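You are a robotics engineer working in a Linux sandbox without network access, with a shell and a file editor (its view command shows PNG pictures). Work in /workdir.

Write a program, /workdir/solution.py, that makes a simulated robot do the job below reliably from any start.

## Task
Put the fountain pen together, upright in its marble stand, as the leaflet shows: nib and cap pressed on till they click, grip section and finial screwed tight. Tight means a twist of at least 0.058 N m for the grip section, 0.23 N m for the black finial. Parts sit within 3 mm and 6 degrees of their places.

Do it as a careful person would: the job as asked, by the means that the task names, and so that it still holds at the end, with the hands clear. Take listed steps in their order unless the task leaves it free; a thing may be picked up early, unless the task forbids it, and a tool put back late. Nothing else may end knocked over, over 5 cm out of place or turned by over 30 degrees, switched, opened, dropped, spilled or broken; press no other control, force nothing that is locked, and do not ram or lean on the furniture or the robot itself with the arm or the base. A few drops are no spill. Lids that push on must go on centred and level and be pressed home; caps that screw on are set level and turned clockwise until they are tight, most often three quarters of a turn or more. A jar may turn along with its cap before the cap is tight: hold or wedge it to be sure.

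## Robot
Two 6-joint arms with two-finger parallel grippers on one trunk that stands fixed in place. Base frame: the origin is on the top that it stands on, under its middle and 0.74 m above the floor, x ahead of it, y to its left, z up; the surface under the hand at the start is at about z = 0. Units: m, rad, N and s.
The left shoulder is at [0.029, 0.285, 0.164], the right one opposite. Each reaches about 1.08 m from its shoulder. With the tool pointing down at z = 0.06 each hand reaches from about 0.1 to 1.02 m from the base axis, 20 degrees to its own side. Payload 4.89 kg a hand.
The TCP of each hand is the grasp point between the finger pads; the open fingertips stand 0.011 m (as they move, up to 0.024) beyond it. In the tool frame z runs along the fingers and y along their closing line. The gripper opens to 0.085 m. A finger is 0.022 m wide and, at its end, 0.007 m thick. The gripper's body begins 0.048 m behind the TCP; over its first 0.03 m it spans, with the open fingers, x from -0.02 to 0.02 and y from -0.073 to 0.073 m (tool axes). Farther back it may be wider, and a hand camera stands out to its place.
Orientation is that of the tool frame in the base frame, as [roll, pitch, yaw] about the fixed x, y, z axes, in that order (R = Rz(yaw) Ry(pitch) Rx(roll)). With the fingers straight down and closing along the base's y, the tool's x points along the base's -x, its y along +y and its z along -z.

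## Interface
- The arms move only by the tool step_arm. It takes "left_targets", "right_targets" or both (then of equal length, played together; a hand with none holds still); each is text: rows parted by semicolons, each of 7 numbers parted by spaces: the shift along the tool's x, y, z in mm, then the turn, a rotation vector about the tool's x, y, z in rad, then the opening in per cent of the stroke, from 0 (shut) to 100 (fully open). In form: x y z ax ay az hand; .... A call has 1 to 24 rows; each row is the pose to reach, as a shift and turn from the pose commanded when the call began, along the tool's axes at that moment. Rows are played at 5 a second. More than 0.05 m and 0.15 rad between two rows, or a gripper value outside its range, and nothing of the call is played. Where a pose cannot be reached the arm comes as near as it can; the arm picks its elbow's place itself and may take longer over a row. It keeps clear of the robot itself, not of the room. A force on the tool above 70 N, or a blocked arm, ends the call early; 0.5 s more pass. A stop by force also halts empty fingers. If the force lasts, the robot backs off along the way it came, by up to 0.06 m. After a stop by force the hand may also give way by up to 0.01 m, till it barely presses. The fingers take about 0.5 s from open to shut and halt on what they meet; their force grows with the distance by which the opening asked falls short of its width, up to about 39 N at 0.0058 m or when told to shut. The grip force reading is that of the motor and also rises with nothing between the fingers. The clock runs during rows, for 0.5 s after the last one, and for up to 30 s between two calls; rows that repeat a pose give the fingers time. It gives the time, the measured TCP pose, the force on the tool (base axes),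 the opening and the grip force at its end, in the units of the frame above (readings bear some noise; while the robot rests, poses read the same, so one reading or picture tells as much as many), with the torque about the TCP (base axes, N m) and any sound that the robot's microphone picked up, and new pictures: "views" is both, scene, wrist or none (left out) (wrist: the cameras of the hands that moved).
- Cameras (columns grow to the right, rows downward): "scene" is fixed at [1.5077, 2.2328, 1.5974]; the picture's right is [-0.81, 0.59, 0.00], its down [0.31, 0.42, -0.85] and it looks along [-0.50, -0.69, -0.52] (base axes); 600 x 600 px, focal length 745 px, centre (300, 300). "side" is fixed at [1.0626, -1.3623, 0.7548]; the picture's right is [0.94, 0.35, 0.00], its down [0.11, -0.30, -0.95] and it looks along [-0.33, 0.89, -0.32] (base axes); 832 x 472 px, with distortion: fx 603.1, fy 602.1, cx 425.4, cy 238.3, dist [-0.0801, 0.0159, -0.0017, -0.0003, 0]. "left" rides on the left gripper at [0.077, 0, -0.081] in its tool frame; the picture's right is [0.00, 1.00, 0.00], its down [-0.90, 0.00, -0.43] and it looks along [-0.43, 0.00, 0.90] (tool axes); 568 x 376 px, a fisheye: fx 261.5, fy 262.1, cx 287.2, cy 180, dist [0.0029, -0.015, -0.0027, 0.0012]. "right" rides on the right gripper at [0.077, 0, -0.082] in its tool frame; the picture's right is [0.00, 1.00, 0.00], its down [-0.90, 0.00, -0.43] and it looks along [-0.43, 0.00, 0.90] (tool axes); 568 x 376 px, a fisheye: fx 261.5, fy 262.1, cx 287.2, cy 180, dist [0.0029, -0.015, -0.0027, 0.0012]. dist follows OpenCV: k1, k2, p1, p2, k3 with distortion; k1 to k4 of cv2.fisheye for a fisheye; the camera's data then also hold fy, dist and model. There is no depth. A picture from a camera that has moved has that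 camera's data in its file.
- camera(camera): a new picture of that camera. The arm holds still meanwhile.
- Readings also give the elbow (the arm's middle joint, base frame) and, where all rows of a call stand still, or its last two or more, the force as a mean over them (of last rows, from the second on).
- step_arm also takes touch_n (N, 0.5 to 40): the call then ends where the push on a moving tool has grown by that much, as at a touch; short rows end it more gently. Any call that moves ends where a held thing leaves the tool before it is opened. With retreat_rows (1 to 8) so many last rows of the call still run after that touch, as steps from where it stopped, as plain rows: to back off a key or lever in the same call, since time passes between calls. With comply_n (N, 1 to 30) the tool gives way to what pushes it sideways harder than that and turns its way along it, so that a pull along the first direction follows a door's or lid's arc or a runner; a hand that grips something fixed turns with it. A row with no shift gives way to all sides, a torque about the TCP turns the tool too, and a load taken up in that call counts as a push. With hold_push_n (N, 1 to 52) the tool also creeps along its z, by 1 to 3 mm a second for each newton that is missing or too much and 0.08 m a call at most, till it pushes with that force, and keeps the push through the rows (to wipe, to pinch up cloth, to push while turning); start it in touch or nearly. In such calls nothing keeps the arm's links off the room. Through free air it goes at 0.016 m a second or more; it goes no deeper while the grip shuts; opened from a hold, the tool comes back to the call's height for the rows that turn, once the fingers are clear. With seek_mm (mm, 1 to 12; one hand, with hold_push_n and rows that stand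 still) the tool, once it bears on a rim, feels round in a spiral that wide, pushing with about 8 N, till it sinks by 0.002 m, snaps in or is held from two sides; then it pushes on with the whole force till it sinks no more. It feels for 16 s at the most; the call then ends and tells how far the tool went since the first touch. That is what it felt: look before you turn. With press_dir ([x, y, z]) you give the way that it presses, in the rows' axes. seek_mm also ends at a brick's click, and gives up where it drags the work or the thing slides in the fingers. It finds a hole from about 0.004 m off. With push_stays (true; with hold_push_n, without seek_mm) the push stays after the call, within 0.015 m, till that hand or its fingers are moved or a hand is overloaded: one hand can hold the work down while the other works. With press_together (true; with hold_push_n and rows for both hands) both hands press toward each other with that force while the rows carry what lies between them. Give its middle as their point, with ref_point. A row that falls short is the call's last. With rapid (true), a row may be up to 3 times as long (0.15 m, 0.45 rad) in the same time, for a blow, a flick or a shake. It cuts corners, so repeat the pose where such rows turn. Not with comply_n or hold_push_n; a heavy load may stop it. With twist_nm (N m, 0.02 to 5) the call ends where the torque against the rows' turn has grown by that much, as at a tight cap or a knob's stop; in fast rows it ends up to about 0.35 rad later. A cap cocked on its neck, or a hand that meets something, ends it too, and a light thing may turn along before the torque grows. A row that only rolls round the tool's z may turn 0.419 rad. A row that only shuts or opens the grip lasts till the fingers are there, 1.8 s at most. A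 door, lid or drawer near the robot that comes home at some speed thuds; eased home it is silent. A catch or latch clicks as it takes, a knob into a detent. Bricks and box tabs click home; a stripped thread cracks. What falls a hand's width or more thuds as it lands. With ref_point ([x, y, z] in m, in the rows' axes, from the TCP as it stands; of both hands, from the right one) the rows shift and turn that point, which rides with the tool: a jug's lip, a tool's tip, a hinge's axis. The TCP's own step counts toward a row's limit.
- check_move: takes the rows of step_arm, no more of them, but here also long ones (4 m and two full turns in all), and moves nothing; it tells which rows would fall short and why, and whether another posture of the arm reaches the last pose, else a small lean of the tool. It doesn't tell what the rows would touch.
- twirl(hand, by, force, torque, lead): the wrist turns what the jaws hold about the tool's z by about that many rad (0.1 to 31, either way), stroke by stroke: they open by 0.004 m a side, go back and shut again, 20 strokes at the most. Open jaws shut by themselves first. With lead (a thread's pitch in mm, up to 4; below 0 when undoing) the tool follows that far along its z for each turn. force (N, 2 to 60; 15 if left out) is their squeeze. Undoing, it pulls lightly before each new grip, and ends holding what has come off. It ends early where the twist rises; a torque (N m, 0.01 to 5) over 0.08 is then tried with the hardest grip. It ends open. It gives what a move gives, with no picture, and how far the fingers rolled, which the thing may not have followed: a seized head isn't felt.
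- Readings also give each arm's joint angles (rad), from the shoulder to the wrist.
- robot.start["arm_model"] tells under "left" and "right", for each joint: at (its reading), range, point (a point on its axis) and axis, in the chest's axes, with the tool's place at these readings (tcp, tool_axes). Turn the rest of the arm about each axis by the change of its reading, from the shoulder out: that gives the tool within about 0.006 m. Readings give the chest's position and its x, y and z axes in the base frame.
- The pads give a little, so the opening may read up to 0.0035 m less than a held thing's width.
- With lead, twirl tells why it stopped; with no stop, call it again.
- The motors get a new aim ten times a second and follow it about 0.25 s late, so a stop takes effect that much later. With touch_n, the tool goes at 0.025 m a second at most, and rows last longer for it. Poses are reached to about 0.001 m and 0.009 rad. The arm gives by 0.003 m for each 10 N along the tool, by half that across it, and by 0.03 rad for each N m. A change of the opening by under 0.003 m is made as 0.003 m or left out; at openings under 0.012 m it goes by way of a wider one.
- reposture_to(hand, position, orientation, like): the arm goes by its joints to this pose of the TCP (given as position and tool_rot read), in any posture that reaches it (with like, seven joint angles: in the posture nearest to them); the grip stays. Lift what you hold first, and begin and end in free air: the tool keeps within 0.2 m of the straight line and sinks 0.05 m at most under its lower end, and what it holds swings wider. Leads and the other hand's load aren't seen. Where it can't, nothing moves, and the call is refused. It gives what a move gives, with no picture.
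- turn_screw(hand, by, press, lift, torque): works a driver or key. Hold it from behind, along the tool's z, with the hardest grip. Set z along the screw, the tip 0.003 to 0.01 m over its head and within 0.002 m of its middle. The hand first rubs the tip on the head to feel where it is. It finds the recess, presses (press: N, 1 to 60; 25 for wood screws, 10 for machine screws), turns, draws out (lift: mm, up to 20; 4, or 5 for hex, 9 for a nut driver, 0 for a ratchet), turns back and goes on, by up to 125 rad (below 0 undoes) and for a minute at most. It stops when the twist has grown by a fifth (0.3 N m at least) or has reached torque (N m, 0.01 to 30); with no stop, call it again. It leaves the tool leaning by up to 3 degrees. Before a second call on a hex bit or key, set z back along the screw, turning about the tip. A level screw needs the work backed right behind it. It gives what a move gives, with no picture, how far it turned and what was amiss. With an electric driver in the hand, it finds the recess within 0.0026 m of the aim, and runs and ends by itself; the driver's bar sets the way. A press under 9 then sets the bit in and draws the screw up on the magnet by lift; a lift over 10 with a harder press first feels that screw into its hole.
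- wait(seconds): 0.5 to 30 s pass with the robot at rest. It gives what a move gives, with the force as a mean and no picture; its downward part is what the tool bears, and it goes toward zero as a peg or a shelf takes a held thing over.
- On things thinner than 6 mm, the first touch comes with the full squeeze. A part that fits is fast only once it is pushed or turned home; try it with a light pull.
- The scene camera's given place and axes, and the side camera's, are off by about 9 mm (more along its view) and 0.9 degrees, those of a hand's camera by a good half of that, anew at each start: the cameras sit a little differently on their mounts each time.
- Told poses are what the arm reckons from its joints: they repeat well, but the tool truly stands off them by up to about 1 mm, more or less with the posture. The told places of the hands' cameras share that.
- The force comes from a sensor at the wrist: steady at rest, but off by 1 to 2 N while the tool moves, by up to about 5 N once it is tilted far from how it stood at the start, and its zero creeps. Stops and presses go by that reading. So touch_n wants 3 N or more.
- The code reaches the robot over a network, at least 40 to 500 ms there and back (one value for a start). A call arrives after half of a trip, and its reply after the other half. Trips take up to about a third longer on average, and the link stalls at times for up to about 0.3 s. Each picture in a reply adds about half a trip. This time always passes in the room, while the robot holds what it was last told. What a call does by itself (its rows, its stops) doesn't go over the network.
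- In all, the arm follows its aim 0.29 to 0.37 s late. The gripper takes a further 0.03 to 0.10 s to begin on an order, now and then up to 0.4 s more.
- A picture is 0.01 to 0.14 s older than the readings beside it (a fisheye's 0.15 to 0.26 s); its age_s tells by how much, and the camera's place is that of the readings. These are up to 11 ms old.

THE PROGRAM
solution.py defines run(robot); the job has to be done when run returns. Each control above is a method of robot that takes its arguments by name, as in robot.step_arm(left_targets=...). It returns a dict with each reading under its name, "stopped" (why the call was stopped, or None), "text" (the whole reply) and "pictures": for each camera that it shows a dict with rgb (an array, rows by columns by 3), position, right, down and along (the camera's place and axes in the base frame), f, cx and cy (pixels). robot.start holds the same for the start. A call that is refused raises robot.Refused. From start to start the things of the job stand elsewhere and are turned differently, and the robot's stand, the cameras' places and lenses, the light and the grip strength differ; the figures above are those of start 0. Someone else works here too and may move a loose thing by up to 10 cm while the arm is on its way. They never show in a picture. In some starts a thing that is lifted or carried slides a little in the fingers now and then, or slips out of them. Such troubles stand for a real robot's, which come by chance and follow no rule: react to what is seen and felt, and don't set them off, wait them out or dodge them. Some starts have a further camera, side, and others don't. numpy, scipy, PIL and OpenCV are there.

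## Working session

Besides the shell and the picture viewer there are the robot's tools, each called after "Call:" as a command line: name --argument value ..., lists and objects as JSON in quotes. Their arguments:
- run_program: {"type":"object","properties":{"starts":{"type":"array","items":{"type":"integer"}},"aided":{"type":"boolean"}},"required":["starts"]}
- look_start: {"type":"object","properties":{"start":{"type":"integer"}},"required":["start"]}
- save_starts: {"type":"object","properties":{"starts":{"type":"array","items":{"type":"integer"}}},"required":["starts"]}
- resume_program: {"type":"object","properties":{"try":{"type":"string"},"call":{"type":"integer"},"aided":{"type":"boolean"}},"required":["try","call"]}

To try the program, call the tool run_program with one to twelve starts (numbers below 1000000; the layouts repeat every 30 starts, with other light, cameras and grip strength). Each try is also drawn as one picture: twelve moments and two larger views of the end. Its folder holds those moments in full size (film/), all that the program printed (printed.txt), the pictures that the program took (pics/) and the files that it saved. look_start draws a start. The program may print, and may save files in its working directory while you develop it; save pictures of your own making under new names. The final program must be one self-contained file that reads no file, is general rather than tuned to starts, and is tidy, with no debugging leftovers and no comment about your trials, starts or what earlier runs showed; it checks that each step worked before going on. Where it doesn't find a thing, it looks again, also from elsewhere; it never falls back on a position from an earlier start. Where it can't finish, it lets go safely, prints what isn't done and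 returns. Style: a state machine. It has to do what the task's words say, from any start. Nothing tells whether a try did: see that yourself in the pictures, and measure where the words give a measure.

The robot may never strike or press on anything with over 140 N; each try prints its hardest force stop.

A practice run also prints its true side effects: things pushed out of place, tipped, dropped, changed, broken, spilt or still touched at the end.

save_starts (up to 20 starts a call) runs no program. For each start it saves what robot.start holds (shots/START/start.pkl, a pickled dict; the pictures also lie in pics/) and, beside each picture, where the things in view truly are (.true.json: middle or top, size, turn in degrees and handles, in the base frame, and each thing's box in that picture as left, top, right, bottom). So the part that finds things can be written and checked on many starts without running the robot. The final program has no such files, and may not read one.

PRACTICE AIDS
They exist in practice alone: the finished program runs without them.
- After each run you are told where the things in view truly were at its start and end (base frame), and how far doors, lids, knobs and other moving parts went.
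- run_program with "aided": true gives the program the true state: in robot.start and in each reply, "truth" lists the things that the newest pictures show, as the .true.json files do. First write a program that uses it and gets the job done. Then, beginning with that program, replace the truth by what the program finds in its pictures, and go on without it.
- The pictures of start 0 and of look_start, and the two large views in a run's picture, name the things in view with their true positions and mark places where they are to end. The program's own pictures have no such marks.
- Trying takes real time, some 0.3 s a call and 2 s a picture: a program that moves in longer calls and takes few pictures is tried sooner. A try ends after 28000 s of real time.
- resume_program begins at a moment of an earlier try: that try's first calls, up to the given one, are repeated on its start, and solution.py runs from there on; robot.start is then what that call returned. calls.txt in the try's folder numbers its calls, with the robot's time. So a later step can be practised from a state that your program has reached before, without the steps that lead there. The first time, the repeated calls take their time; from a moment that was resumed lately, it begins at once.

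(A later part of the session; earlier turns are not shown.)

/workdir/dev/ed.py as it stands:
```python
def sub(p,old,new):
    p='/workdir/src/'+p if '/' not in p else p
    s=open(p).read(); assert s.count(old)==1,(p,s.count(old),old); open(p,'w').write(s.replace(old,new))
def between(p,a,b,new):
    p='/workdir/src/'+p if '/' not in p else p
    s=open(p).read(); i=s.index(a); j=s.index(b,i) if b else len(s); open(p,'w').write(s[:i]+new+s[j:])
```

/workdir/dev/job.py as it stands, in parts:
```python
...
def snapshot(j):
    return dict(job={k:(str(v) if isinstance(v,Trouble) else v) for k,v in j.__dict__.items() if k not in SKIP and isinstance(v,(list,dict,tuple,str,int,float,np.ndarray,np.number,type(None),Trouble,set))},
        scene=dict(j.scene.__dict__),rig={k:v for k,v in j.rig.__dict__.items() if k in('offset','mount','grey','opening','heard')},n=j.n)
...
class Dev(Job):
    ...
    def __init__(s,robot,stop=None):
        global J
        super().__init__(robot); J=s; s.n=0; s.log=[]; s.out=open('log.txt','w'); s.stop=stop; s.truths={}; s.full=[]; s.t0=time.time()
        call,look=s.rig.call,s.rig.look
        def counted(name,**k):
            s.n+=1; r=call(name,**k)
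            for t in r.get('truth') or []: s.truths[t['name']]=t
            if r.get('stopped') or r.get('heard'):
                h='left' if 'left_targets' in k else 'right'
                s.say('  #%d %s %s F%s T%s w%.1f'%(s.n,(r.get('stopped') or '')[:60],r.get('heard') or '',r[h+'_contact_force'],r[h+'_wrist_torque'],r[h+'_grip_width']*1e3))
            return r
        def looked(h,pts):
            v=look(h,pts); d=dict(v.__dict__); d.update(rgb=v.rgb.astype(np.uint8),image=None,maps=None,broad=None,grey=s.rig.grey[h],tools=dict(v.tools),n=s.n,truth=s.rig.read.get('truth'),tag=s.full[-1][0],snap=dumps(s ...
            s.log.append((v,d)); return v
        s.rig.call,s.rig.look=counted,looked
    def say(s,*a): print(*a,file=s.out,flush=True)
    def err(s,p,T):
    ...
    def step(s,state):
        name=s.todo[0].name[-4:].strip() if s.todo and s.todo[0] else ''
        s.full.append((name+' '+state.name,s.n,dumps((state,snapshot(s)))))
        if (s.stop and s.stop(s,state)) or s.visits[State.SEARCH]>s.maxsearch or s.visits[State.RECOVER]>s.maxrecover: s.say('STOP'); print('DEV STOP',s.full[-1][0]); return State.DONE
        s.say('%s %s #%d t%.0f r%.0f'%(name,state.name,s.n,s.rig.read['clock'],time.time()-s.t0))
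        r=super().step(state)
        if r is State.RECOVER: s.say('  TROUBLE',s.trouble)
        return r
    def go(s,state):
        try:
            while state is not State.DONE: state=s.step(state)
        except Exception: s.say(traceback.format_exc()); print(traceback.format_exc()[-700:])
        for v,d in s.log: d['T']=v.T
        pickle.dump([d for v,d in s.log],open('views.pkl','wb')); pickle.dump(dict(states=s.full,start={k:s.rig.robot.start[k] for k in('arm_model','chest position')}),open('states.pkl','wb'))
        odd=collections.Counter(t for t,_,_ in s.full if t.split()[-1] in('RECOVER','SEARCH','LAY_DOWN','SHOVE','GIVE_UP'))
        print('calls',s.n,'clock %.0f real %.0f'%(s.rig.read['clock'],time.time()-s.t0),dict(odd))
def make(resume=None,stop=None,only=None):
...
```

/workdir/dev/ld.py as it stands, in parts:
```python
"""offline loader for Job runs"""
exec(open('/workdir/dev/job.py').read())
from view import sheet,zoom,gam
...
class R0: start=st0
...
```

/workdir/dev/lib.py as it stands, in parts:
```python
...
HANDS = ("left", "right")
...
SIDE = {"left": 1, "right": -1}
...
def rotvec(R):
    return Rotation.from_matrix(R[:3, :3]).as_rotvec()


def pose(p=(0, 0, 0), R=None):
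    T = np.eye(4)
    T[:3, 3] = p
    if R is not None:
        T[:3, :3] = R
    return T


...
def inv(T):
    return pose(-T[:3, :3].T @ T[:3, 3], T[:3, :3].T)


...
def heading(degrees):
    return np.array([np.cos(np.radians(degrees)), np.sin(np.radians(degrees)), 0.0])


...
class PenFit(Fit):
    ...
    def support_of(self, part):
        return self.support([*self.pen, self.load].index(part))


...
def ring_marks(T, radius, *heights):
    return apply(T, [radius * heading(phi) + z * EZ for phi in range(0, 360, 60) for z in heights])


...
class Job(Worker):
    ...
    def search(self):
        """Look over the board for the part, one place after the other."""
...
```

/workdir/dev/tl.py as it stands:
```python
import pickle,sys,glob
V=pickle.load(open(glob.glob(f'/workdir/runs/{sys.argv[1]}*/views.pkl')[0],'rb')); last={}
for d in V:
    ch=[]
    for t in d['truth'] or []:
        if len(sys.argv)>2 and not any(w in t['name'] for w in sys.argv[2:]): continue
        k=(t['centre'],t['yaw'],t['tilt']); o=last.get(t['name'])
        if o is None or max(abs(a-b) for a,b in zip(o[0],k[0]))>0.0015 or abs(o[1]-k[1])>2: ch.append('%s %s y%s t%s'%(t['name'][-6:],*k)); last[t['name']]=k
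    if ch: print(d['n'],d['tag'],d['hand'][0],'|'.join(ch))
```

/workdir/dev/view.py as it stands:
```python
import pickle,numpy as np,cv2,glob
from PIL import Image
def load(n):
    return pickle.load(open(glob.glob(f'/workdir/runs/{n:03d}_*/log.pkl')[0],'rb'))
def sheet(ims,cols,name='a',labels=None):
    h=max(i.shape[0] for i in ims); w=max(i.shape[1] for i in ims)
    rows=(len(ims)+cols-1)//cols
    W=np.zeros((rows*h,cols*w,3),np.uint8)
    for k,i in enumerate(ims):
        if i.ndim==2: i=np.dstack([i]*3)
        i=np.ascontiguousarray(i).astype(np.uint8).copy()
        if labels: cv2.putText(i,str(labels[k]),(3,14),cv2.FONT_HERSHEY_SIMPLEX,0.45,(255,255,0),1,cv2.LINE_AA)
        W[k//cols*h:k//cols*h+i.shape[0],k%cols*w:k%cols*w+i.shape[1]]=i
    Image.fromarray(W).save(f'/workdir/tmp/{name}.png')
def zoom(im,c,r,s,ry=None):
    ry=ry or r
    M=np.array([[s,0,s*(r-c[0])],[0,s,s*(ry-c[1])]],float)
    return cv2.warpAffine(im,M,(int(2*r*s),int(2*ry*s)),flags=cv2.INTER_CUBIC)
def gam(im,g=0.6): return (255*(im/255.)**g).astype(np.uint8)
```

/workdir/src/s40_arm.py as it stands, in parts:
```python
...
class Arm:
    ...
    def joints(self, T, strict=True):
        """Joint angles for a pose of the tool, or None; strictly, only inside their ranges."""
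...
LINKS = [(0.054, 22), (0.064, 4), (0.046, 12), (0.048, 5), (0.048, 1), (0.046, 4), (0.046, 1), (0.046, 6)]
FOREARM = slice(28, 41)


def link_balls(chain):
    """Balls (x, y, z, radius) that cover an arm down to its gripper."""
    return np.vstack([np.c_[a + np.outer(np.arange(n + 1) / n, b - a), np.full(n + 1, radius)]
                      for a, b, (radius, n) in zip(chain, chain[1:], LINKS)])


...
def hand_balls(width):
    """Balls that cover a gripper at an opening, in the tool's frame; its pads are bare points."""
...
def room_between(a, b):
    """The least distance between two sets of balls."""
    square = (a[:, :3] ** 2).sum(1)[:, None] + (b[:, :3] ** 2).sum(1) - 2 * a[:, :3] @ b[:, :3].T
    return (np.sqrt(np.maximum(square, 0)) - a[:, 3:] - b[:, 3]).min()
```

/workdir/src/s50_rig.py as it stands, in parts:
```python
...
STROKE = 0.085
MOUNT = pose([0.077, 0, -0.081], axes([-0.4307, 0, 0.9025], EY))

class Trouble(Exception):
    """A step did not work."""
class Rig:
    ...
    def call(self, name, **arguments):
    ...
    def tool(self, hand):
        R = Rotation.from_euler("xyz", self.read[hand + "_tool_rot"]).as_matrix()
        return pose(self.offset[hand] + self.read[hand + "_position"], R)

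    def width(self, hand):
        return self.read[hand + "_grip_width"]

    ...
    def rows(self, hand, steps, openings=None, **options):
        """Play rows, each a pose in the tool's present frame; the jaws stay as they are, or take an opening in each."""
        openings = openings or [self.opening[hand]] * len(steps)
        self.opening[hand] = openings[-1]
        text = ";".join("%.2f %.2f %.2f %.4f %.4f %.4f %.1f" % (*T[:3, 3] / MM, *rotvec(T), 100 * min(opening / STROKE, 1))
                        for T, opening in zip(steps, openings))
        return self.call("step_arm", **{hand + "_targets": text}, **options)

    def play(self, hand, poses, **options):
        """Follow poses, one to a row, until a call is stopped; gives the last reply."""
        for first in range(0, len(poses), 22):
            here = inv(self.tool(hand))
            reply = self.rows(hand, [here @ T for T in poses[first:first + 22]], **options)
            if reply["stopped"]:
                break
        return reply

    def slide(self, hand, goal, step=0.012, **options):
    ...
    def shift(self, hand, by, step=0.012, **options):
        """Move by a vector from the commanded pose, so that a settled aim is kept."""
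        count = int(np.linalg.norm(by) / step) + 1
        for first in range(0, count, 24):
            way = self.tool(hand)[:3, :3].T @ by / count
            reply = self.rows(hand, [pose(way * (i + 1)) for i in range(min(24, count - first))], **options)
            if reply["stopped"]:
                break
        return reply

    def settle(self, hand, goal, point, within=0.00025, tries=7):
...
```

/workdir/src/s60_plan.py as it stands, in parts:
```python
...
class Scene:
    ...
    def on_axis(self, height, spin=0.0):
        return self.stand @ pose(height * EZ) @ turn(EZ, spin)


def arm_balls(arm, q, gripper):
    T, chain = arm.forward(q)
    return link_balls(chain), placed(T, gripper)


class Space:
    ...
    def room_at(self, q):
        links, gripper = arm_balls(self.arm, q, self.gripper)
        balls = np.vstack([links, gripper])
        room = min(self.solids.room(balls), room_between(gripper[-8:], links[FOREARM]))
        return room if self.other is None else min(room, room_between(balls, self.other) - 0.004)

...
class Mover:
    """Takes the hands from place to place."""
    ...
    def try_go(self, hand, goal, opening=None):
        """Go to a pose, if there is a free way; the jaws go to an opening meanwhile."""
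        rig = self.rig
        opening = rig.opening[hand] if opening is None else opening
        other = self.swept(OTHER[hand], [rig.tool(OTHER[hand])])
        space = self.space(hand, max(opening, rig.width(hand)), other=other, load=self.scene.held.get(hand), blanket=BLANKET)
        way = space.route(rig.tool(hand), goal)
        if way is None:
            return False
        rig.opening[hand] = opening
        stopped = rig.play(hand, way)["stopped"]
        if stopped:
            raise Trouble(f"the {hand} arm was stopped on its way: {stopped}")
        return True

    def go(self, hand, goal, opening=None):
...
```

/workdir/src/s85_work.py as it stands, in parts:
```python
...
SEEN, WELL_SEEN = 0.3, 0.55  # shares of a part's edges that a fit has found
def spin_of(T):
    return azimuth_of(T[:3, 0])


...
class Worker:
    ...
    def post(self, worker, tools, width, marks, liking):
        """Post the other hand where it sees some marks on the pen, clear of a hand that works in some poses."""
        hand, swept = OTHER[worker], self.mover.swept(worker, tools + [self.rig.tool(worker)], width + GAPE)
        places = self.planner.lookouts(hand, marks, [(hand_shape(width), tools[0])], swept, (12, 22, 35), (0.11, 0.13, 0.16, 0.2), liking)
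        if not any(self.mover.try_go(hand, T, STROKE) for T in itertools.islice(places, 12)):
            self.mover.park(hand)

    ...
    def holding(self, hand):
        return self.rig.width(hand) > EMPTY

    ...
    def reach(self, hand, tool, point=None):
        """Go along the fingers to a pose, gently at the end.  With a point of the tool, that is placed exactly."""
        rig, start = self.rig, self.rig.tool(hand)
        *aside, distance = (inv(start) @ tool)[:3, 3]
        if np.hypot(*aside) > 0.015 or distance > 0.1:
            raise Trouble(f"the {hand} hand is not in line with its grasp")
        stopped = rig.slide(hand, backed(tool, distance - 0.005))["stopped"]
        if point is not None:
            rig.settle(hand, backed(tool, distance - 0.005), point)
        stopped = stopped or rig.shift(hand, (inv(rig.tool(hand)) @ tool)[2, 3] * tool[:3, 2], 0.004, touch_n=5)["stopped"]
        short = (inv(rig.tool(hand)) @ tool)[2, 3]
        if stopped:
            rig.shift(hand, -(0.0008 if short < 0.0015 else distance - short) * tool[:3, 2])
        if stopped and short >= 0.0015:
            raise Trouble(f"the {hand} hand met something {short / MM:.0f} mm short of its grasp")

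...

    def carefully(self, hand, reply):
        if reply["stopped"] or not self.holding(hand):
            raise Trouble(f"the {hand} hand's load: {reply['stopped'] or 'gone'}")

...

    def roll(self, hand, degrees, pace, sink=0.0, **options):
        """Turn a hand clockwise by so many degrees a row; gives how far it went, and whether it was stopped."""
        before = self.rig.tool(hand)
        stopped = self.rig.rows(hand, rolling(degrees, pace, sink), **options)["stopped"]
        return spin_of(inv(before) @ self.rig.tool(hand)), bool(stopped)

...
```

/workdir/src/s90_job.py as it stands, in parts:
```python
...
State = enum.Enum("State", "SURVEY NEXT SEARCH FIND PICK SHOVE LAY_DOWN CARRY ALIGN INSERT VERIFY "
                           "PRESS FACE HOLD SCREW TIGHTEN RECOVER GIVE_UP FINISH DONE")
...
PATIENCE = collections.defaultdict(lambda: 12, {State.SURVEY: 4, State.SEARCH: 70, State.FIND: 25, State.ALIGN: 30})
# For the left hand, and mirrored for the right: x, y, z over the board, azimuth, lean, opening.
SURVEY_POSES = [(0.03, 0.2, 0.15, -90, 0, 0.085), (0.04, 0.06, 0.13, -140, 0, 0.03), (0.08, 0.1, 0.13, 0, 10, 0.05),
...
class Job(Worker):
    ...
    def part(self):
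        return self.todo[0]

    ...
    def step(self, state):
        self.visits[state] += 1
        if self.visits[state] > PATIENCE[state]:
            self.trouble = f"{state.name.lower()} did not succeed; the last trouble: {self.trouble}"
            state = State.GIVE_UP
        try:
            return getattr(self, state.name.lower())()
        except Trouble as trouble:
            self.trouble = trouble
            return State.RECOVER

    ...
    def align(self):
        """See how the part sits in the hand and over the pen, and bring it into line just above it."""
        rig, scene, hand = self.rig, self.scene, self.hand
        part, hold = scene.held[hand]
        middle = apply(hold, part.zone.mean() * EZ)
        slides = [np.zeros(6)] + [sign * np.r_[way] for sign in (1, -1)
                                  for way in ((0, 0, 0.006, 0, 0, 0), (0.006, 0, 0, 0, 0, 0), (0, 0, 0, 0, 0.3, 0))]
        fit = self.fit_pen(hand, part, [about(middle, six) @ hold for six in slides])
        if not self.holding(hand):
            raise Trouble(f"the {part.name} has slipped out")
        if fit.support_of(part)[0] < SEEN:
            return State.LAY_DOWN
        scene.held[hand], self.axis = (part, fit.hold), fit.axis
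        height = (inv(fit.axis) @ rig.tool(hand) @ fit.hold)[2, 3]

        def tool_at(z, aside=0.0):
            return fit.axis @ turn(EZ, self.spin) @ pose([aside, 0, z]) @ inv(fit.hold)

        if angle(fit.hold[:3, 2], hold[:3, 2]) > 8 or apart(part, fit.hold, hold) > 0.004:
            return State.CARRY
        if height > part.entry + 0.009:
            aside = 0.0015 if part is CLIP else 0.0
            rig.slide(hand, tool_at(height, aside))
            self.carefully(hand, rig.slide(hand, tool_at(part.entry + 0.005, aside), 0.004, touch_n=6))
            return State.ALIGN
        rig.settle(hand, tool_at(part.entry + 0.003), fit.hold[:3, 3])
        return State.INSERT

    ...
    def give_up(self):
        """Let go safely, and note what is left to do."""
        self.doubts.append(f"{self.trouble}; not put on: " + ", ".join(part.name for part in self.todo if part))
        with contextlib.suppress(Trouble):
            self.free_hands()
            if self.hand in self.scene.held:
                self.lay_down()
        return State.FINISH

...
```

```bash
cd /workdir && ls runs | tail -12 && cat runs/027_start21/log.txt | cut -c1-190 && cat dev/p10.py dev/p11.py
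```

```text
022_start0
023_start0
024_start0
025_start0
026_start0
027_start21
027_start25
027_start29
027_start4
028_start29
029_start0
030_start0
 SURVEY #0 t0 r0
  cal 0.81 n10 [ 0.4549 -0.0005] off [ 0.2 -0.4  0.2] [-0.2  0.4 -0.4]
  seen nial 0.85(0), tion 0.83(0), cap 0.80(1), rrel 0.79(1),  nib 0.73(0), band 0.69(1), clip 0.60(1), idge 0.59(0)
 NEXT #22 t48 r113
clip FIND #22 t48 r113
  seen clip 0.63(1)
clip PICK #27 t81 r146
clip SHOVE #27 t81 r149
  #37 stopped in row 7 (right hand): the force on the tool changed  F[-0.2, -0.2, 0.1] T[0.04, -0.02, 0.02] w0.0
clip FIND #40 t128 r216
  seen clip 0.79(1)
clip FIND #45 t140 r233
  seen clip 0.71(1)
clip PICK #49 t150 r247
clip SHOVE #49 t150 r249
  #59 stopped in row 5 (right hand): the force on the tool changed  F[0.2, 0.1, -0.3] T[-0.01, 0.02, 0.0] w0.0
clip FIND #62 t197 r310
  seen clip 0.67(1)
clip FIND #68 t216 r331
  seen clip 0.70(1)
clip PICK #72 t226 r343
  grasp left 0.7 None open 28
  #76 stopped in row 10 (left hand): the force on the tool changed  F[-1.0, 0.4, 3.0] T[-0.06, -0.01, -0.01] w28.6
  TROUBLE the left hand met something 16 mm short of its grasp
clip RECOVER #77 t239 r357
clip FIND #77 t239 r357
  seen clip 0.66(1)
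clip PICK #82 t251 r371
clip SHOVE #82 t251 r373
  #93 stopped in row 5 (right hand): the force on the tool changed  F[-0.1, -0.3, 0.4] T[0.04, 0.01, 0.0] w0.0
clip FIND #96 t298 r431
  seen clip 0.60(1)
clip FIND #102 t316 r450
  seen clip 0.62(1)
clip PICK #106 t326 r462
  grasp left 0.5 None open 28
  w17.7
clip LAY_DOWN #112 t340 r479
clip FIND #116 t351 r492
  seen clip 0.56(1)
clip PICK #121 t364 r508
  grasp right 3.2 (70.0, 0.0, -0.0015, 0.008) open 28
  w19.7
clip CARRY #127 t380 r524
clip ALIGN #130 t392 r541
  fit #132 0.59/99 all 0.70 [ -0.7  -1.9 229. ] tilt 3.4 spin 10 dhold [-1.4 -2.2 -1.1] 4 st [-0.1 -0. ] TRUE z189 t4 y15.0
clip ALIGN #134 t397 r550
  fit #136 0.58/71 all 0.72 [  1.6   0.2 180.3] tilt 0.7 spin 10 dhold [0.1 0.2 1.1] 1 st [ 0.  -0.3] TRUE z140 t1 y15.0
STOP
exec(open('/workdir/dev/ld.py').read())
import re
out,model=pickle.load(open('/workdir/tmp/cm.pkl','rb'))
rig=Rig(R0); L,Rr=rig.arms['left'],rig.arms['right']; G=hand_balls(STROKE)
print(collections.Counter((t,re.sub(r'[-\d.]+','',r.split('(')[1].split(';')[0]) if '(' in r else r[:60]) for t,_,_,r in out))
names=['up','elb','fore','w1','w1b','w2','w3a','w3','grip']; cut=np.r_[0,np.cumsum([n+1 for r,n in LINKS]),999]
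def pairs(a,b):
    D=np.linalg.norm(a[:,None,:3]-b[:,:3],axis=2)-a[:,3:]-b[:,3]
    return np.array([[D[cut[i]:cut[i+1],cut[k]:cut[k+1]].min() for k in range(9)] for i in range(9)])
rows=[]
for t,qs,qr,r in out:
    m=re.search(r'row (\d+)',r); first=int(m.group(1))-1 if m else len(qs)
    if t=='self':
        a=np.vstack(arm_balls(L,qs[min(first,len(qs)-1)],G)); M=pairs(a,a)[6:,:3]; i,k=np.unravel_index(M.argmin(),M.shape)
        rows.append(('self '+names[6+i],names[k],('%s%d'%('' if m else 'free',M.min()*1e3))+('' if not m or 'body' in r else r[r.index('('):][8:30]),first))
        continue
    b=np.vstack(arm_balls(Rr,qr,G)); 
    if m and 'other arm' in r:
        M=pairs(np.vstack(arm_balls(L,qs[first],G)),b); i,k=np.unravel_index(M.argmin(),M.shape); rows.append((names[i],names[k],round(M.min()*1e3),first))
    elif not m: M=pairs(np.vstack(arm_balls(L,qs[-1],G)),b); i,k=np.unravel_index(M.argmin(),M.shape); rows.append((names[i],names[k],'free%d'%(M.min()*1e3),first))
d=collections.defaultdict(list)
for a,b,x,f in rows: d[a,b].append(x)
for k in sorted(d): print(k,d[k])
exec(open('/workdir/dev/ld.py').read())
import re
out,model=pickle.load(open('/workdir/tmp/cm.pkl','rb'))
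rig=Rig(R0); L,Rr=rig.arms['left'],rig.arms['right']; G=hand_balls(STROKE)
S=[]
for t,qs,qr,r in out:
    m=re.search(r'row (\d+)',r); first=int(m.group(1))-1 if m else len(qs)
    if t=='self':
        if m:
            q=qs[first]; a=np.vstack(arm_balls(L,q,G)); D=np.linalg.norm(a[56:,None,:3]-a[:41,:3],axis=2)-a[56:,3:]-a[:41,3]; i,k=np.unravel_index(D.argmin(),D.shape)
            T,ch=L.forward(q); print('self',q.round(2),round(D.min()*1e3),i-7,k,(apply(inv(T),a[56+i,:3])*1e3).round(),'r0 %.2f'%np.min(np.hypot(a[41:,0],a[41:,1])-a[41:,3]), 'up %d'%(room_between(a[41:],a[:28])*1e3))
        continue
    if m and first>6: S.append((np.vstack(arm_balls(L,qs[first-1],G)),np.vstack(arm_balls(L,qs[first],G)),Rr.forward(qr)[1]))
S.append((np.vstack(arm_balls(L,np.array([0.754,0.155,1.909,1.206,2.642,-2.609]),G)),)*2+(Rr.forward(np.array([0.344,1.075,0.684,0.195,0.677,0.003]))[1],))
for a,b,ch in S:
    side=unit(ch[1]-ch[2]); e=ch[2]; up=unit(ch[1]-ch[0]); 
    seg=np.c_[e+np.outer(np.linspace(0,0.138,15),side),np.full(15,0.064)]
    D=np.linalg.norm(a[:,None,:3]-seg[:,:3],axis=2)-a[:,3:]-seg[:,3]; i,k=np.unravel_index(D.argmin(),D.shape)
    if D.min()<0.06:
        n=unit(a[i,:3]-seg[k,:3]); p=a[i,:3]-n*a[i,3]-e
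        print(i,'side %.0f radial %.0f (along up %.0f) d %.0f..%.0f'%(p@side*1e3,np.linalg.norm(p-side*(p@side))*1e3,p@up*1e3,D.min()*1e3,room_between(b,seg)*1e3),end=' | ')
```

```bash
cd /workdir && cat runs/026_start0/log.txt | cut -c1-170 | head -150
```

```text
 SURVEY #0 t0 r0
  cal 0.83 n10 [ 0.5054 -0.0002] off [-0.1 -0.4  0.1] [ 0.   0.4 -0.5]
  seen rrel 0.88(0), nial 0.87(0), tion 0.82(0),  nib 0.76(0), cap 0.74(1), idge 0.73(0), clip 0.72(0), band 0.52(0)
 NEXT #22 t45 r59
rrel FIND #22 t45 r59
  seen band 0.89(2), rrel 0.83(1), idge 0.66(1), clip 0.60(0)
rrel PICK #26 t64 r78
  grasp right 3.3 (0.0, 0.0, 0.048, 0.011) open 25
  w15.1
rrel CARRY #32 t81 r95
rrel ALIGN #35 t92 r113
  fit #37 0.69/114 all 0.72 [-0.3  0.3 67.5] tilt 0.2 spin -0 dhold [-0.3 -0.1 -0.3] 0 st [0.3 0.1] TRUE z68 t0 y0.0
rrel ALIGN #39 t95 r119
  fit #41 0.68/114 all 0.73 [-0.3  0.2 57.1] tilt 0.2 spin -0 dhold [ 0.1 -0.2  0.4] 0 st [ 0.2 -0.1] TRUE z58 t0 y0.0
rrel INSERT #45 t99 r127
rrel VERIFY #48 t106 r136
  fit #50 0.77/126 all 0.76 [ 0.1  0.3 25. ] tilt 0.6 spin -0  st [ 0.1 -0.2] TRUE z26 t0 y0.0
rrel NEXT #50 t106 r138
idge FIND #50 t106 r138
  seen idge 0.64(0)
idge PICK #55 t120 r153
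  grasp right 3.0 (0.0, 0.0, 0.057, 0.011) open 16
  w7.3
idge CARRY #61 t130 r165
idge ALIGN #64 t145 r186
  fit #66 0.62/75 all 0.76 [ -0.2  -0.8 119.6] tilt 0.1 spin 0 dhold [ 0.1 -0.5 -0.1] 0 st [-0.3 -0.1] TRUE z120 t0 y0.0
idge ALIGN #68 t148 r191
  fit #70 0.64/75 all 0.76 [ -0.6  -0.5 110.1] tilt 1.0 spin -0 dhold [-0.7 -0.6  0.2] 1 st [ 0.1 -0.1] TRUE z110 t0 y0.0
idge INSERT #72 t150 r197
idge VERIFY #76 t160 r218
  fit #78 0.47/14 all 0.77 [-0.  -0.  38.8] tilt 0.3 spin -0  st [-0.2 -0.1] TRUE z38 t0 y11.0
idge NEXT #78 t160 r220
band FIND #78 t160 r220
  seen clip 0.57(1), band 0.48(1)
band PICK #82 t169 r231
  grasp right 3.4 (0.0, 0.0, -0.002, 0.011) open 28
  w18.9
band CARRY #88 t180 r244
band ALIGN #92 t194 r269
  fit #94 0.82/77 all 0.74 [-184.4 -291.   485. ] tilt 1.3 spin -165 dhold [-1.4  0.4 -2.1] 1 st [-0.5  0.1] TRUE z488 t0 y-165.0
band ALIGN #101 t224 r315
  fit #103 0.59/76 all 0.72 [ -0.3  -1.  120.5] tilt 3.4 spin -0 dhold [ 0.7 -0.3  4.1] 4 st [0.6 0.5] TRUE z121 t1 y0.0
band CARRY #104 t227 r322
band ALIGN #109 t245 r349
  fit #111 0.77/75 all 0.78 [-184.6 -291.7  487.1] tilt 1.0 spin -165 dhold [-0.9  0.3 -1.6] 3 st [-0.  -0.7] TRUE z491 t0 y-165.0
band ALIGN #118 t275 r390
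  fit #120 0.57/63 all 0.72 [  1.1  -0.4 117.9] tilt 4.4 spin 0 dhold [ 1.1 -0.4  1.9] 4 st [0.3 0.7] TRUE z118 t1 y0.0
band INSERT #127 t283 r404
band VERIFY #130 t289 r411
  fit #132 0.73/46 all 0.78 [ 0.2  0.  91.1] tilt 0.4 spin 0  st [-0.2 -0.2] TRUE z92 t0 y0.0
band NEXT #132 t289 r413
tion FIND #132 t289 r413
  seen tion 0.77(0)
tion PICK #138 t303 r428
  grasp left 2.6 (75.0, 180.0, 0.001, 0.0055) open 24
  w14.9
tion CARRY #144 t315 r443
tion ALIGN #148 t329 r470
  fit #150 0.86/88 all 0.75 [  0.8   1.4 125.6] tilt 2.4 spin -130 dhold [-0.5  0.  -1. ] 2 st [-1.  -0.2] TRUE z125 t3 y-24.0
tion ALIGN #152 t332 r478
  fit #154 0.71/70 all 0.72 [ -0.1  -0.  115.8] tilt 0.4 spin -130 dhold [ 0.2  0.  -0.2] 0 st [-0.2  0.2] TRUE z116 t1 y-24.0
tion INSERT #161 t339 r493
  #162 stopped in row 7 (left hand): the force on the tool changed   F[0.3, -2.1, 3.8] T[0.13, -0.17, -0.13] w14.9
tion ALIGN #163 t342 r501
  fit #165 0.75/72 all 0.73 [  0.1   0.4 115.6] tilt 0.5 spin -130 dhold [-0.2  0.   0.2] 0 st [-0.1 -0.1] TRUE z116 t1 y-25.0
tion INSERT #167 t345 r508
tion VERIFY #170 t350 r517
  fit #172 0.75/131 all 0.78 [  0.    0.  101.8] tilt 0.4 spin -130  st [ 0.  -0.4] TRUE z102 t0 y-24.0
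tion HOLD #172 t350 r519
  fit #179 0.83/123 all 0.81 [  0.   -0.2 101.8] tilt 0.3 spin -130  st [-0.2 -0.7] TRUE z102 t0 y-24.0
tion SCREW #182 t377 r546
  fit #184 0.88/133 all 0.83 [ -0.1  -0.1 102. ] tilt 0.7 spin -130  st [0.8 0.9] TRUE z102 t0 y-24.0
tion SCREW #224 t440 r798
  fit #226 0.84/130 all 0.80 [ 0.   0.1 99.4] tilt 0.2 spin -0  st [0.3 0.2] TRUE z100 t0 y-106.0
  #261 stopped in row 4 (right hand): the torque grew by the amount  F[-1.4, 0.9, -0.7] T[-0.16, -0.1, -0.04] w15.1
tion TIGHTEN #263 t495 r1007
  #265 stopped in row 5 (right hand): the torque grew by the amount  F[0.4, 0.3, 0.0] T[0.02, -0.06, -0.1] w15.1
tion NEXT #271 t507 r1039
nib FIND #271 t507 r1039
  seen  nib 0.71(0)
nib PICK #276 t520 r1051
  grasp left 2.6 (90.0, 180.0, 0.0095, 0.0032) open 19
  TROUBLE the left jaws shut to 0.0 mm, not 9.8
nib RECOVER #283 t533 r1065
nib FIND #283 t533 r1065
  seen  nib 0.75(0)
nib FIND #287 t541 r1073
  seen  nib 0.69(1)
nib PICK #293 t561 r1093
  grasp left 2.6 (90.0, 180.0, 0.0095, 0.0032) open 19
  w10.0
nib CARRY #299 t574 r1106
nib ALIGN #303 t588 r1123
  fit #305 0.67/85 all 0.73 [ -0.1   0.9 140.8] tilt 0.7 spin -20 dhold [ 0.2  0.7 -0.7] 0 st [-0.6 -0.5] TRUE z141 t1 y-25.0
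nib ALIGN #307 t591 r1129
  fit #309 0.71/84 all 0.74 [ -0.2   0.1 131.2] tilt 0.4 spin -20 dhold [ 0.1  0.2 -0.3] 0 st [0.1 0.1] TRUE z132 t1 y-25.0
nib INSERT #316 t598 r1140
nib VERIFY #319 t602 r1146
  fit #321 0.84/147 all 0.83 [ -0.2  -0.2 117.9] tilt 0.2 spin -21  st [-0.3  0.1] TRUE z118 t0 y-21.0
nib PRESS #321 t602 r1149
  fit #327 0.94/18 all 0.74 [ -0.   -0.1 117.7] tilt 0.3 spin -20  st [0.3 0.5] TRUE z118 t0 y-21.0
  #332  snap F[0.1, 0.3, 12.8] T[0.05, 0.16, 0.0] w10.5
nib FACE #335 t631 r1184
  fit #340 0.67/64 all 0.76 [  0.1   0.2 116.7] tilt 1.1 spin -16  st [-0.1  0.3] TRUE z117 t0 y-21.0
nib FACE #354 t661 r1218
  fit #357 0.62/59 all 0.74 [  0.   -0.  116.6] tilt 0.1 spin -7  st [-0.2 -0. ] TRUE z117 t0 y-5.0
nib FACE #368 t679 r1239
  fit #371 0.57/56 all 0.74 [ -0.    0.1 116.7] tilt 0.3 spin 4  st [-0.1 -0. ] TRUE z117 t0 y1.0
nib FACE #382 t697 r1261
  fit #385 0.61/58 all 0.75 [ -0.    0.  116.8] tilt 0.1 spin -2  st [ 0.2 -0.1] TRUE z117 t0 y-2.0
nib FACE #399 t717 r1284
  fit #402 0.59/59 all 0.74 [ -0.    0.1 116.6] tilt 0.1 spin 1  st [0.1 0.2] TRUE z117 t0 y0.0
nib NEXT #402 t719 r1288
cap FIND #402 t719 r1288
  seen cap 0.66(1)
cap PICK #406 t728 r1298
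  grasp left 3.2 (45.0, 0.0, 0.04, 0.008) open 28
  w19.7
cap CARRY #413 t747 r1318
cap ALIGN #416 t757 r1332
  fit #418 0.89/107 all 0.75 [ -0.3   0.2 171. ] tilt 0.5 spin 30 dhold [-0.7  0.1 -0.6] 0 st [ 0.6 -0.3] TRUE z171 t0 y-212.0
cap ALIGN #420 t761 r1339
  fit #422 0.81/107 all 0.76 [ -0.2  -0.4 132.7] tilt 0.6 spin 30 dhold [ 0.5  0.1 -0.4] 0 st [ 0.3 -0. ] TRUE z133 t1 y-212.0
cap INSERT #426 t766 r1347
cap VERIFY #429 t773 r1358
  fit #431 0.78/202 all 0.78 [-0.1  0.2 98.6] tilt 0.4 spin 30  st [ 0.1 -0.2] TRUE z99 t0 y-212.0
cap PRESS #431 t773 r1360
  fit #434 0.76/197 all 0.76 [-0.   0.2 98.7] tilt 0.6 spin 30  st [0.1 0.3] TRUE z99 t0 y-212.0
  #443  snap F[-0.8, 0.5, 21.6] T[0.11, 0.21, 0.01] w19.7
cap NEXT #446 t798 r1390
clip FIND #446 t798 r1390
  seen clip 0.66(0)
clip PICK #452 t816 r1407
  grasp right 2.9 (55.0, 0.0, -0.0015, 0.008) open 28
  w19.2
clip CARRY #458 t829 r1420
clip ALIGN #462 t844 r1441
  fit #464 0.73/100 all 0.78 [  2.    0.6 232.2] tilt 2.4 spin 9 dhold [0.7 0.7 1.7] 3 st [-0.6 -0.2] TRUE z192 t1 y8.0
clip ALIGN #466 t850 r1449
  fit #468 0.69/84 all 0.77 [  1.4   0.6 178.2] tilt 1.1 spin 10 dhold [-0.2 -0.2 -0.4] 2 st [ 0.1 -0.1] TRUE z138 t2 y9.0
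clip INSERT #472 t854 r1457
clip VERIFY #475 t859 r1463
  fit #477 0.96/136 all 0.86 [ -0.1  -0.1 161.7] tilt 0.4 spin 12  st [0.2 0.1] TRUE z122 t0 y12.0
clip FACE #477 t859 r1466
  fit #481 0.89/151 all 0.83 [  0.1  -0.1 162. ] tilt 0.3 spin 13  st [-0.8 -0.2] TRUE z122 t0 y12.0
clip FACE #495 t890 r1501
  fit #498 0.85/148 all 0.81 [ -0.   -0.2 162.1] tilt 0.1 spin 0  st [ 0.1 -0.1] TRUE z122 t0 y0.0
clip NEXT #498 t892 r1507
nial FIND #498 t892 r1507
  seen nial 0.77(1)
```

```bash
cd /workdir/dev && python tl.py 027_start21 clip marble board | cut -c1-200; python tl.py 027_start25 clip | cut -c1-200; grep -n "#3[3-9] \|#40 \|^3[3-9]\|^40" ../runs/027_start21/calls.txt | cut -c1-330; cat p5.py
```

```text
2  SURVEY l t clip [0.391, 0.003, 0.018] y102.0 t91| stand [0.455, 0.0, 0.035] y90.0 t0| board [0.465, 0.0, 0.03] y90.0 t0
9  SURVEY l  board [0.45, 0.0, -0.239] y90.0 t0
43 clip FIND l t clip [0.392, 0.015, 0.018] y93.0 t91
65 clip FIND l t clip [0.391, 0.022, 0.018] y93.0 t91
99 clip FIND l t clip [0.391, 0.027, 0.018] y94.0 t91
119 clip FIND r t clip [0.581, -0.002, 0.018] y63.0 t91
131 clip ALIGN l t clip [0.455, -0.003, 0.221] y105.0 t4
135 clip ALIGN l t clip [0.458, 0.0, 0.172] y105.0 t1
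2  SURVEY l t clip [0.634, -0.019, 0.008] y-76.0 t82
37 clip FIND r t clip [0.632, -0.026, 0.007] y-68.0 t78
49 clip ALIGN l t clip [0.459, 0.047, 0.221] y60.0 t3
53 clip ALIGN l t clip [0.458, 0.048, 0.17] y60.0 t0
33:33 116.2 s step_arm
34:34 117.2 s step_arm
35:35 118.2 s step_arm
36:36 121.5 s step_arm
37:37 123.5 s step_arm
38:38 124.5 s step_arm
39:39 126.4 s step_arm
40:40 127.8 s step_arm
from g1 import *
import time
ims=[]
def top(sc,c,extra=()):
    g=grid(np.linspace(-.09,.09,300),np.linspace(-.09,.09,300),[0.]); P=c*[1,1,0]+g*[-1,-1,0]; eye=c+5*EZ
    d,m,o=trace(list(extra)+sc.bodies()+[(SHEET,sc.board)],eye,unit(P-eye))
    return (np.clip(COLOURS[m]*140,0,255)*np.where(m==VOID,0.4,1)[:,None]).reshape(300,300,3).astype(np.uint8).copy()
tip=Shape(boxes=[(-11,11,-7.5,7.5,finger_tip(0)/MM-20,finger_tip(0)/MM,BLUE)])
for s,p,flip in ((21,CLIP,0),(29,NIB,0),(29,NIB,180)):
    sc=true_scene(s,flip); rig=Rig(R); pl=Planner(Mover(rig,sc))
    for q in PARTS[:PARTS.index(p)]: del sc.loose[q]; sc.pen[q]=pose(q.seat*EZ)
    P=sc.loose[p]; c=p.middle(P); t=time.time(); S=pl.shoves(p,P); print(s,len(S),'%.1fs'%(time.time()-t)); row=[]
    for g in list(itertools.islice(pl.reachable(p,S),16))[::4]:
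        sc.loose[p]=g.outcome; D=best_first(itertools.islice(pl.direct(p,g.outcome,{}),3)); sc.loose[p]=P
        print('  %.2f'%g.merit,g.hand,(g.travel*1e3).round(),'lean %.0f'%angle(g.tool[:3,2],-EZ),[round(d.merit,1) for d in D])
        row.append(top(sc,c,[(p.shape,g.outcome),(tip,g.tool),(tip,shifted(g.tool,g.travel))]))
    ims.append(np.hstack(row))
from PIL import Image
Image.fromarray(np.vstack(ims)).save('../tmp/a.png')
```

```bash
cd /workdir/dev && cat > /tmp/e.py <<'EOF'
from ed import *
sub('s40_arm.py','''FOREARM = slice(28, 41)


def link_balls(chain):
    """Balls (x, y, z, radius) that cover an arm down to its gripper."""
    return np.vstack([np.c_[a + np.outer(np.arange(n + 1) / n, b - a), np.full(n + 1, radius)]
                      for a, b, (radius, n) in zip(chain, chain[1:], LINKS)])
''','''LONG_LINKS = slice(0, 42)


def link_balls(chain):
    """Balls (x, y, z, radius) that cover an arm down to its gripper; the first is the berth that its elbow wants."""
    return np.vstack([np.r_[1.2 * chain[1] - 0.2 * chain[2], 0.09]]
                     + [np.c_[a + np.outer(np.arange(n + 1) / n, b - a), np.full(n + 1, radius)]
                        for a, b, (radius, n) in zip(chain, chain[1:], LINKS)])
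''')
sub('s60_plan.py','room_between(gripper[-8:], links[FOREARM]))','room_between(gripper, links[LONG_LINKS]) - 0.025)')
EOF
python /tmp/e.py && cat > p12.py <<'EOF'
exec(open('/workdir/dev/ld.py').read())
import re
out,model=pickle.load(open('/workdir/tmp/cm.pkl','rb'))
rig=Rig(R0); L,Rr=rig.arms['left'],rig.arms['right']; G=hand_balls(STROKE)
A=[];S=[];F=[]
for t,qs,qr,r in out:
    m=re.search(r'row (\d+)',r); first=int(m.group(1))-1 if m else len(qs)-1
    l,g=arm_balls(L,qs[first],G)
    if t=='self':
        (S if m else F).append(round((room_between(g,l[LONG_LINKS])-0.025)*1e3))
    elif m and 'other arm' in r: A.append(round((room_between(np.vstack([l,g]),np.vstack(arm_balls(Rr,qr,G)))-0.004)*1e3))
print(sorted(A)); print(sorted(S)); print(sorted(F))
print(room_between(np.vstack(arm_balls(L,np.array([0.754,0.155,1.909,1.206,2.642,-2.609]),G)),np.vstack(arm_balls(Rr,np.array([0.344,1.075,0.684,0.195,0.677,0.003]),G))))
print([ (round(room_between(*[np.vstack(arm_balls(a,a.joints(Mover.PARKED[h]),G)) for h,a in rig.arms.items()]),3))])
EOF
python p12.py; cat g1.py
```

```text
from off import *
st=pickle.load(open('/workdir/shots/0/start.pkl','rb'))
class R: start=st
def true_pose(p,tr,flip=0):
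    T=turn(EZ,tr['yaw']+(270 if p is CLIP else 90+flip))@(p.rests[1] if p is CLIP else p.rests[0]); m=p.middle(T)
    return shifted(T,[tr['centre'][0]-m[0],tr['centre'][1]-m[1],MAT_TOP])
def true_scene(s,flip=0):
    t=truth(s); sc=Scene(); c=t['marble pen stand']['centre']; sc.board=sc.stand=pose([c[0],c[1],MAT_TOP])
    for p in PARTS: sc.loose[p]=sc.board@p.holder if p.holder is not None else true_pose(p,t[NAMES[p.name]],flip)
    return sc
if __name__=='__main__':
  import sys
  for s in map(int,sys.argv[2:]):
    sc=true_scene(s,int(sys.argv[1])); rig=Rig(R); pl=Planner(Mover(rig,sc)); out=[]; t0=time.time()
    for p in PARTS:
        rooms={}; P=sc.loose[p]
        G=best_first(itertools.islice(pl.direct(p,P,rooms),12))
        if G: o='%.1f%s%d/%d%s'%(G[0].merit,G[0].hand[0],G[0].style[0],G[0].style[1],'t' if G[0].opening-p.width<0.006 else '')
        else:
            o='NONE'
            for g in itertools.islice(pl.reachable(p,pl.pinches(p,P)),4):
                Q=next(pl.resting_places(g.hand,p,inv(g.tool)@P,P,rooms),None); o='NOSPOT'
                if Q is not None: o='RELAY%s%.1f w%.0f'%(g.hand[0],g.merit,g.width*1e3); break
        out.append(p.name[-4:]+':'+o)
        del sc.loose[p]; sc.pen[p]=pose(p.seat*EZ)
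    print(s,' '.join(out[3:]),'%.0fs'%(time.time()-t0), [o for o in out[:3] if '0/0' not in o[8:] or 't' in o[5:]],flush=True)Traceback (most recent call last):
  File "/tmp/e.py", line 1, in <module>
    from ed import *
ModuleNotFoundError: No module named 'ed'
python3.13: can't open file '/workdir/dev/p12.py': [Errno 2] No such file or directory
```

```bash
cd /workdir/dev && PYTHONPATH=. python /tmp/e.py && cat > p12.py <<'EOF'
exec(open('/workdir/dev/ld.py').read())
import re
out,model=pickle.load(open('/workdir/tmp/cm.pkl','rb'))
rig=Rig(R0); L,Rr=rig.arms['left'],rig.arms['right']; G=hand_balls(STROKE)
A=[];S=[];F=[]
for t,qs,qr,r in out:
    m=re.search(r'row (\d+)',r); first=int(m.group(1))-1 if m else len(qs)-1
    l,g=arm_balls(L,qs[first],G)
    if t=='self':
        (S if m else F).append(round((room_between(g,l[LONG_LINKS])-0.025)*1e3))
    elif m and 'other arm' in r: A.append(round((room_between(np.vstack([l,g]),np.vstack(arm_balls(Rr,qr,G)))-0.004)*1e3))
print(sorted(A)); print(sorted(S)); print(sorted(F))
print(room_between(np.vstack(arm_balls(L,np.array([0.754,0.155,1.909,1.206,2.642,-2.609]),G)),np.vstack(arm_balls(Rr,np.array([0.344,1.075,0.684,0.195,0.677,0.003]),G))))
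print([ (round(room_between(*[np.vstack(arm_balls(a,a.joints(Mover.PARKED[h]),G)) for h,a in rig.arms.items()]),3))])
EOF
python p12.py; head -5 off.py
```

```text
[-47, -47, -46, -46, -44, -44, -44, -44, -43, -42, -41, -40, -40, -39, -39, -38, -38, -36, -36, -36, -35, -34, -34, -33, -31, -31, -31, -30, -29, -29, -29, -28, -27, -26, -26, -26, -25, -24, -22, -22, -21, -18, -17, -15, -15, -13, -12, -10, -10, -9, -8, -7]
[-40, -29, -23, -8, -7, -5, -4, -2, -2]
[-50, -47, -39, -36, -31, -19, -15, -13, -9, -3, -2, -1, -1, 1, 2, 2, 3, 3, 4, 5, 10, 11, 12, 14, 25, 30, 34, 35, 39, 43, 55, 91, 112, 135, 148, 151, 153, 154, 159, 160, 163]
-0.004806990894857685
[np.float64(0.323)]
from vdev import *
import json,glob,time,re
NAMES={'barrel':'pen barrel','ink cartridge':'ink cartridge','gold band':'gold band','grip section':'grip section','gold nib':'gold nib','cap':'teal pen cap','pocket clip':'pocket clip','black finial':'black finial'}
def truth(s):
    d={}
```

```bash
cd /workdir/dev && cat > /tmp/e.py <<'EOF'
from ed import *
sub('s50_rig.py','''MOUNT = pose(''','''SHORT = "the arm fell short"
MOUNT = pose(''')
sub('s50_rig.py','''        return self.call("step_arm", **{hand + "_targets": text}, **options)
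''','''        goal = self.tool(hand) @ steps[-1]
        stopped = self.call("step_arm", **{hand + "_targets": text}, **options)["stopped"]
        miss = inv(goal) @ self.tool(hand)
        far = np.linalg.norm(miss[:3, 3]) > 0.015 or np.linalg.norm(rotvec(miss)) > 0.15
        return stopped or (SHORT if far else None)
''')
sub('s50_rig.py','''"""Play rows, each a pose in the tool's present frame; the jaws stay as they are, or take an opening in each."""''',
'''"""Play rows, each a pose in the tool's present frame; the jaws stay as they are, or take an opening in each.

        Like the other moves, it gives why it was stopped, or None."""''')
sub('s50_rig.py','''"""Follow poses, one to a row, until a call is stopped; gives the last reply."""''','''"""Follow poses, one to a row."""''')
sub('s50_rig.py','''            reply = self.rows(hand, [here @ T for T in poses[first:first + 22]], **options)
            if reply["stopped"]:
                break
        return reply
''','''            if stopped := self.rows(hand, [here @ T for T in poses[first:first + 22]], **options):
                return stopped
        return None
''')
sub('s50_rig.py','''            reply = self.rows(hand, [pose(way * (i + 1)) for i in range(min(24, count - first))], **options)
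            if reply["stopped"]:
                break
        return reply
''','''            if stopped := self.rows(hand, [pose(way * (i + 1)) for i in range(min(24, count - first))], **options):
                return stopped
        return None
''')
sub('s60_plan.py','''        stopped = rig.play(hand, way)["stopped"]
        if stopped:
            raise Trouble(f"the {hand} arm was stopped on its way: {stopped}")
        return True
''','''        stopped = rig.play(hand, way)
        if stopped not in (None, SHORT):
            raise Trouble(f"the {hand} arm was stopped on its way: {stopped}")
        return not stopped
''')
sub('s85_work.py','''distance - 0.005))["stopped"]''','''distance - 0.005))''')
sub('s85_work.py','''touch_n=5)["stopped"]''','''touch_n=5)''')
sub('s85_work.py','''    def carefully(self, hand, reply):
        if reply["stopped"] or not self.holding(hand):
            raise Trouble(f"the {hand} hand's load: {reply['stopped'] or 'gone'}")''','''    def carefully(self, hand, stopped):
        if stopped or not self.holding(hand):
            raise Trouble(f"the {hand} hand's load: {stopped or 'gone'}")''')
sub('s85_work.py','''**options)["stopped"]
        return spin_of(inv(before) @ self.rig.tool(hand)), bool(stopped)''','''**options)
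        return spin_of(inv(before) @ self.rig.tool(hand)), stopped not in (None, SHORT)''')
sub('s90_job.py','''        except Trouble as trouble:
            self.trouble = trouble''','''        except FAILURES as trouble:
            self.trouble = trouble''')
sub('s90_job.py','''# For the left hand, and''','''# What ends a step: a trouble, or a reckoning that what was seen or read leaves without an answer.
FAILURES = (Trouble, ValueError, TypeError, LookupError, cv2.error)
# For the left hand, and''')
s=open('/workdir/src/s90_job.py').read().replace('suppress(Trouble)','suppress(*FAILURES)'); open('/workdir/src/s90_job.py','w').write(s)
sub('s90_job.py','''        if fit.support_of(part)[0] < SEEN:
            del scene.pen[part]
            return self.search_near''','''        if fit.support_of(part)[0] < SEEN and self.visits[State.VERIFY] % 3:
            marks = ring_marks(scene.on_axis(rest + part.length), part.width / 2, -0.006, 0.002)
            for hand in HANDS:
                toward = heading(120 * self.visits[State.VERIFY] + 45 * SIDE[hand])
                self.post(hand, [self.rig.tool(hand)], self.rig.width(hand), marks, lambda along: 1.2 + along @ toward)
            return State.VERIFY
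        if fit.support_of(part)[0] < SEEN:
            del scene.pen[part]
            return self.search_near''')
p='/workdir/dev/job.py'
sub(p,"            s.log.append((v,d)); return v","            s.log.append((v if s.full[-1][0].endswith('SURVEY') else None,d)); return v")
sub(p,"        for v,d in s.log: d['T']=v.T\n","        for v,d in s.log: d['T']=d['T'] if v is None else v.T\n")
sub(p,"        if r is State.RECOVER: s.say('  TROUBLE',s.trouble)\n","        if r is State.RECOVER: s.say('  TROUBLE',s.trouble if isinstance(s.trouble,Trouble) else ''.join(traceback.format_exception(s.trouble))[-900:])\n        if state is State.SURVEY:\n            for v,d in s.log: d['T']=d['T'] if v is None else v.T\n            s.log=[(None,d) for v,d in s.log]\n")
sub(p,"(str(v) if isinstance(v,Trouble) else v)","(str(v) if isinstance(v,Exception) else v)")
sub(p,"type(None),Trouble,set","type(None),Exception,set")
sub(p,"        s.rig.call,s.rig.look=counted,looked\n","""        rows=s.rig.rows
        def rowed(*a,**k):
            r=rows(*a,**k)
            if r==SHORT: s.say('  #%d SHORT %s'%(s.n,a[0]))
            return r
        s.rig.call,s.rig.look,s.rig.rows=counted,looked,rowed
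""")
EOF
PYTHONPATH=. python /tmp/e.py; grep -n '\["stopped"\]' ../src/*.py; python build.py; python -c "import lib"; cat > ../solution.py <<'EOF'
exec(open('/workdir/dev/job.py').read()); run=make()
EOF
cat > mon.sh <<'EOF'
while true; do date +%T; free -m | sed -n 2p; ps -eo pcpu,rss,comm --sort=-rss | head -8 | tail -7 | tr '\n' ';'; echo; sleep 240; done
EOF
(setsid nohup bash mon.sh > /workdir/tmp/mon.txt 2>&1 &) ; for s in 1 7; do python g1.py 0 $s; done
```

```text
../src/s50_rig.py:58:        stopped = self.call("step_arm", **{hand + "_targets": text}, **options)["stopped"]
1 tion:2.9l90/180  nib:2.8l45/0 cap:3.1l75/0 clip:3.2l70/0 nial:3.0l0/0 8s []
7 tion:2.9r90/180  nib:RELAYr1.1 w10 cap:3.2r45/0 clip:3.2r70/0 nial:3.0l0/0 10s []
```

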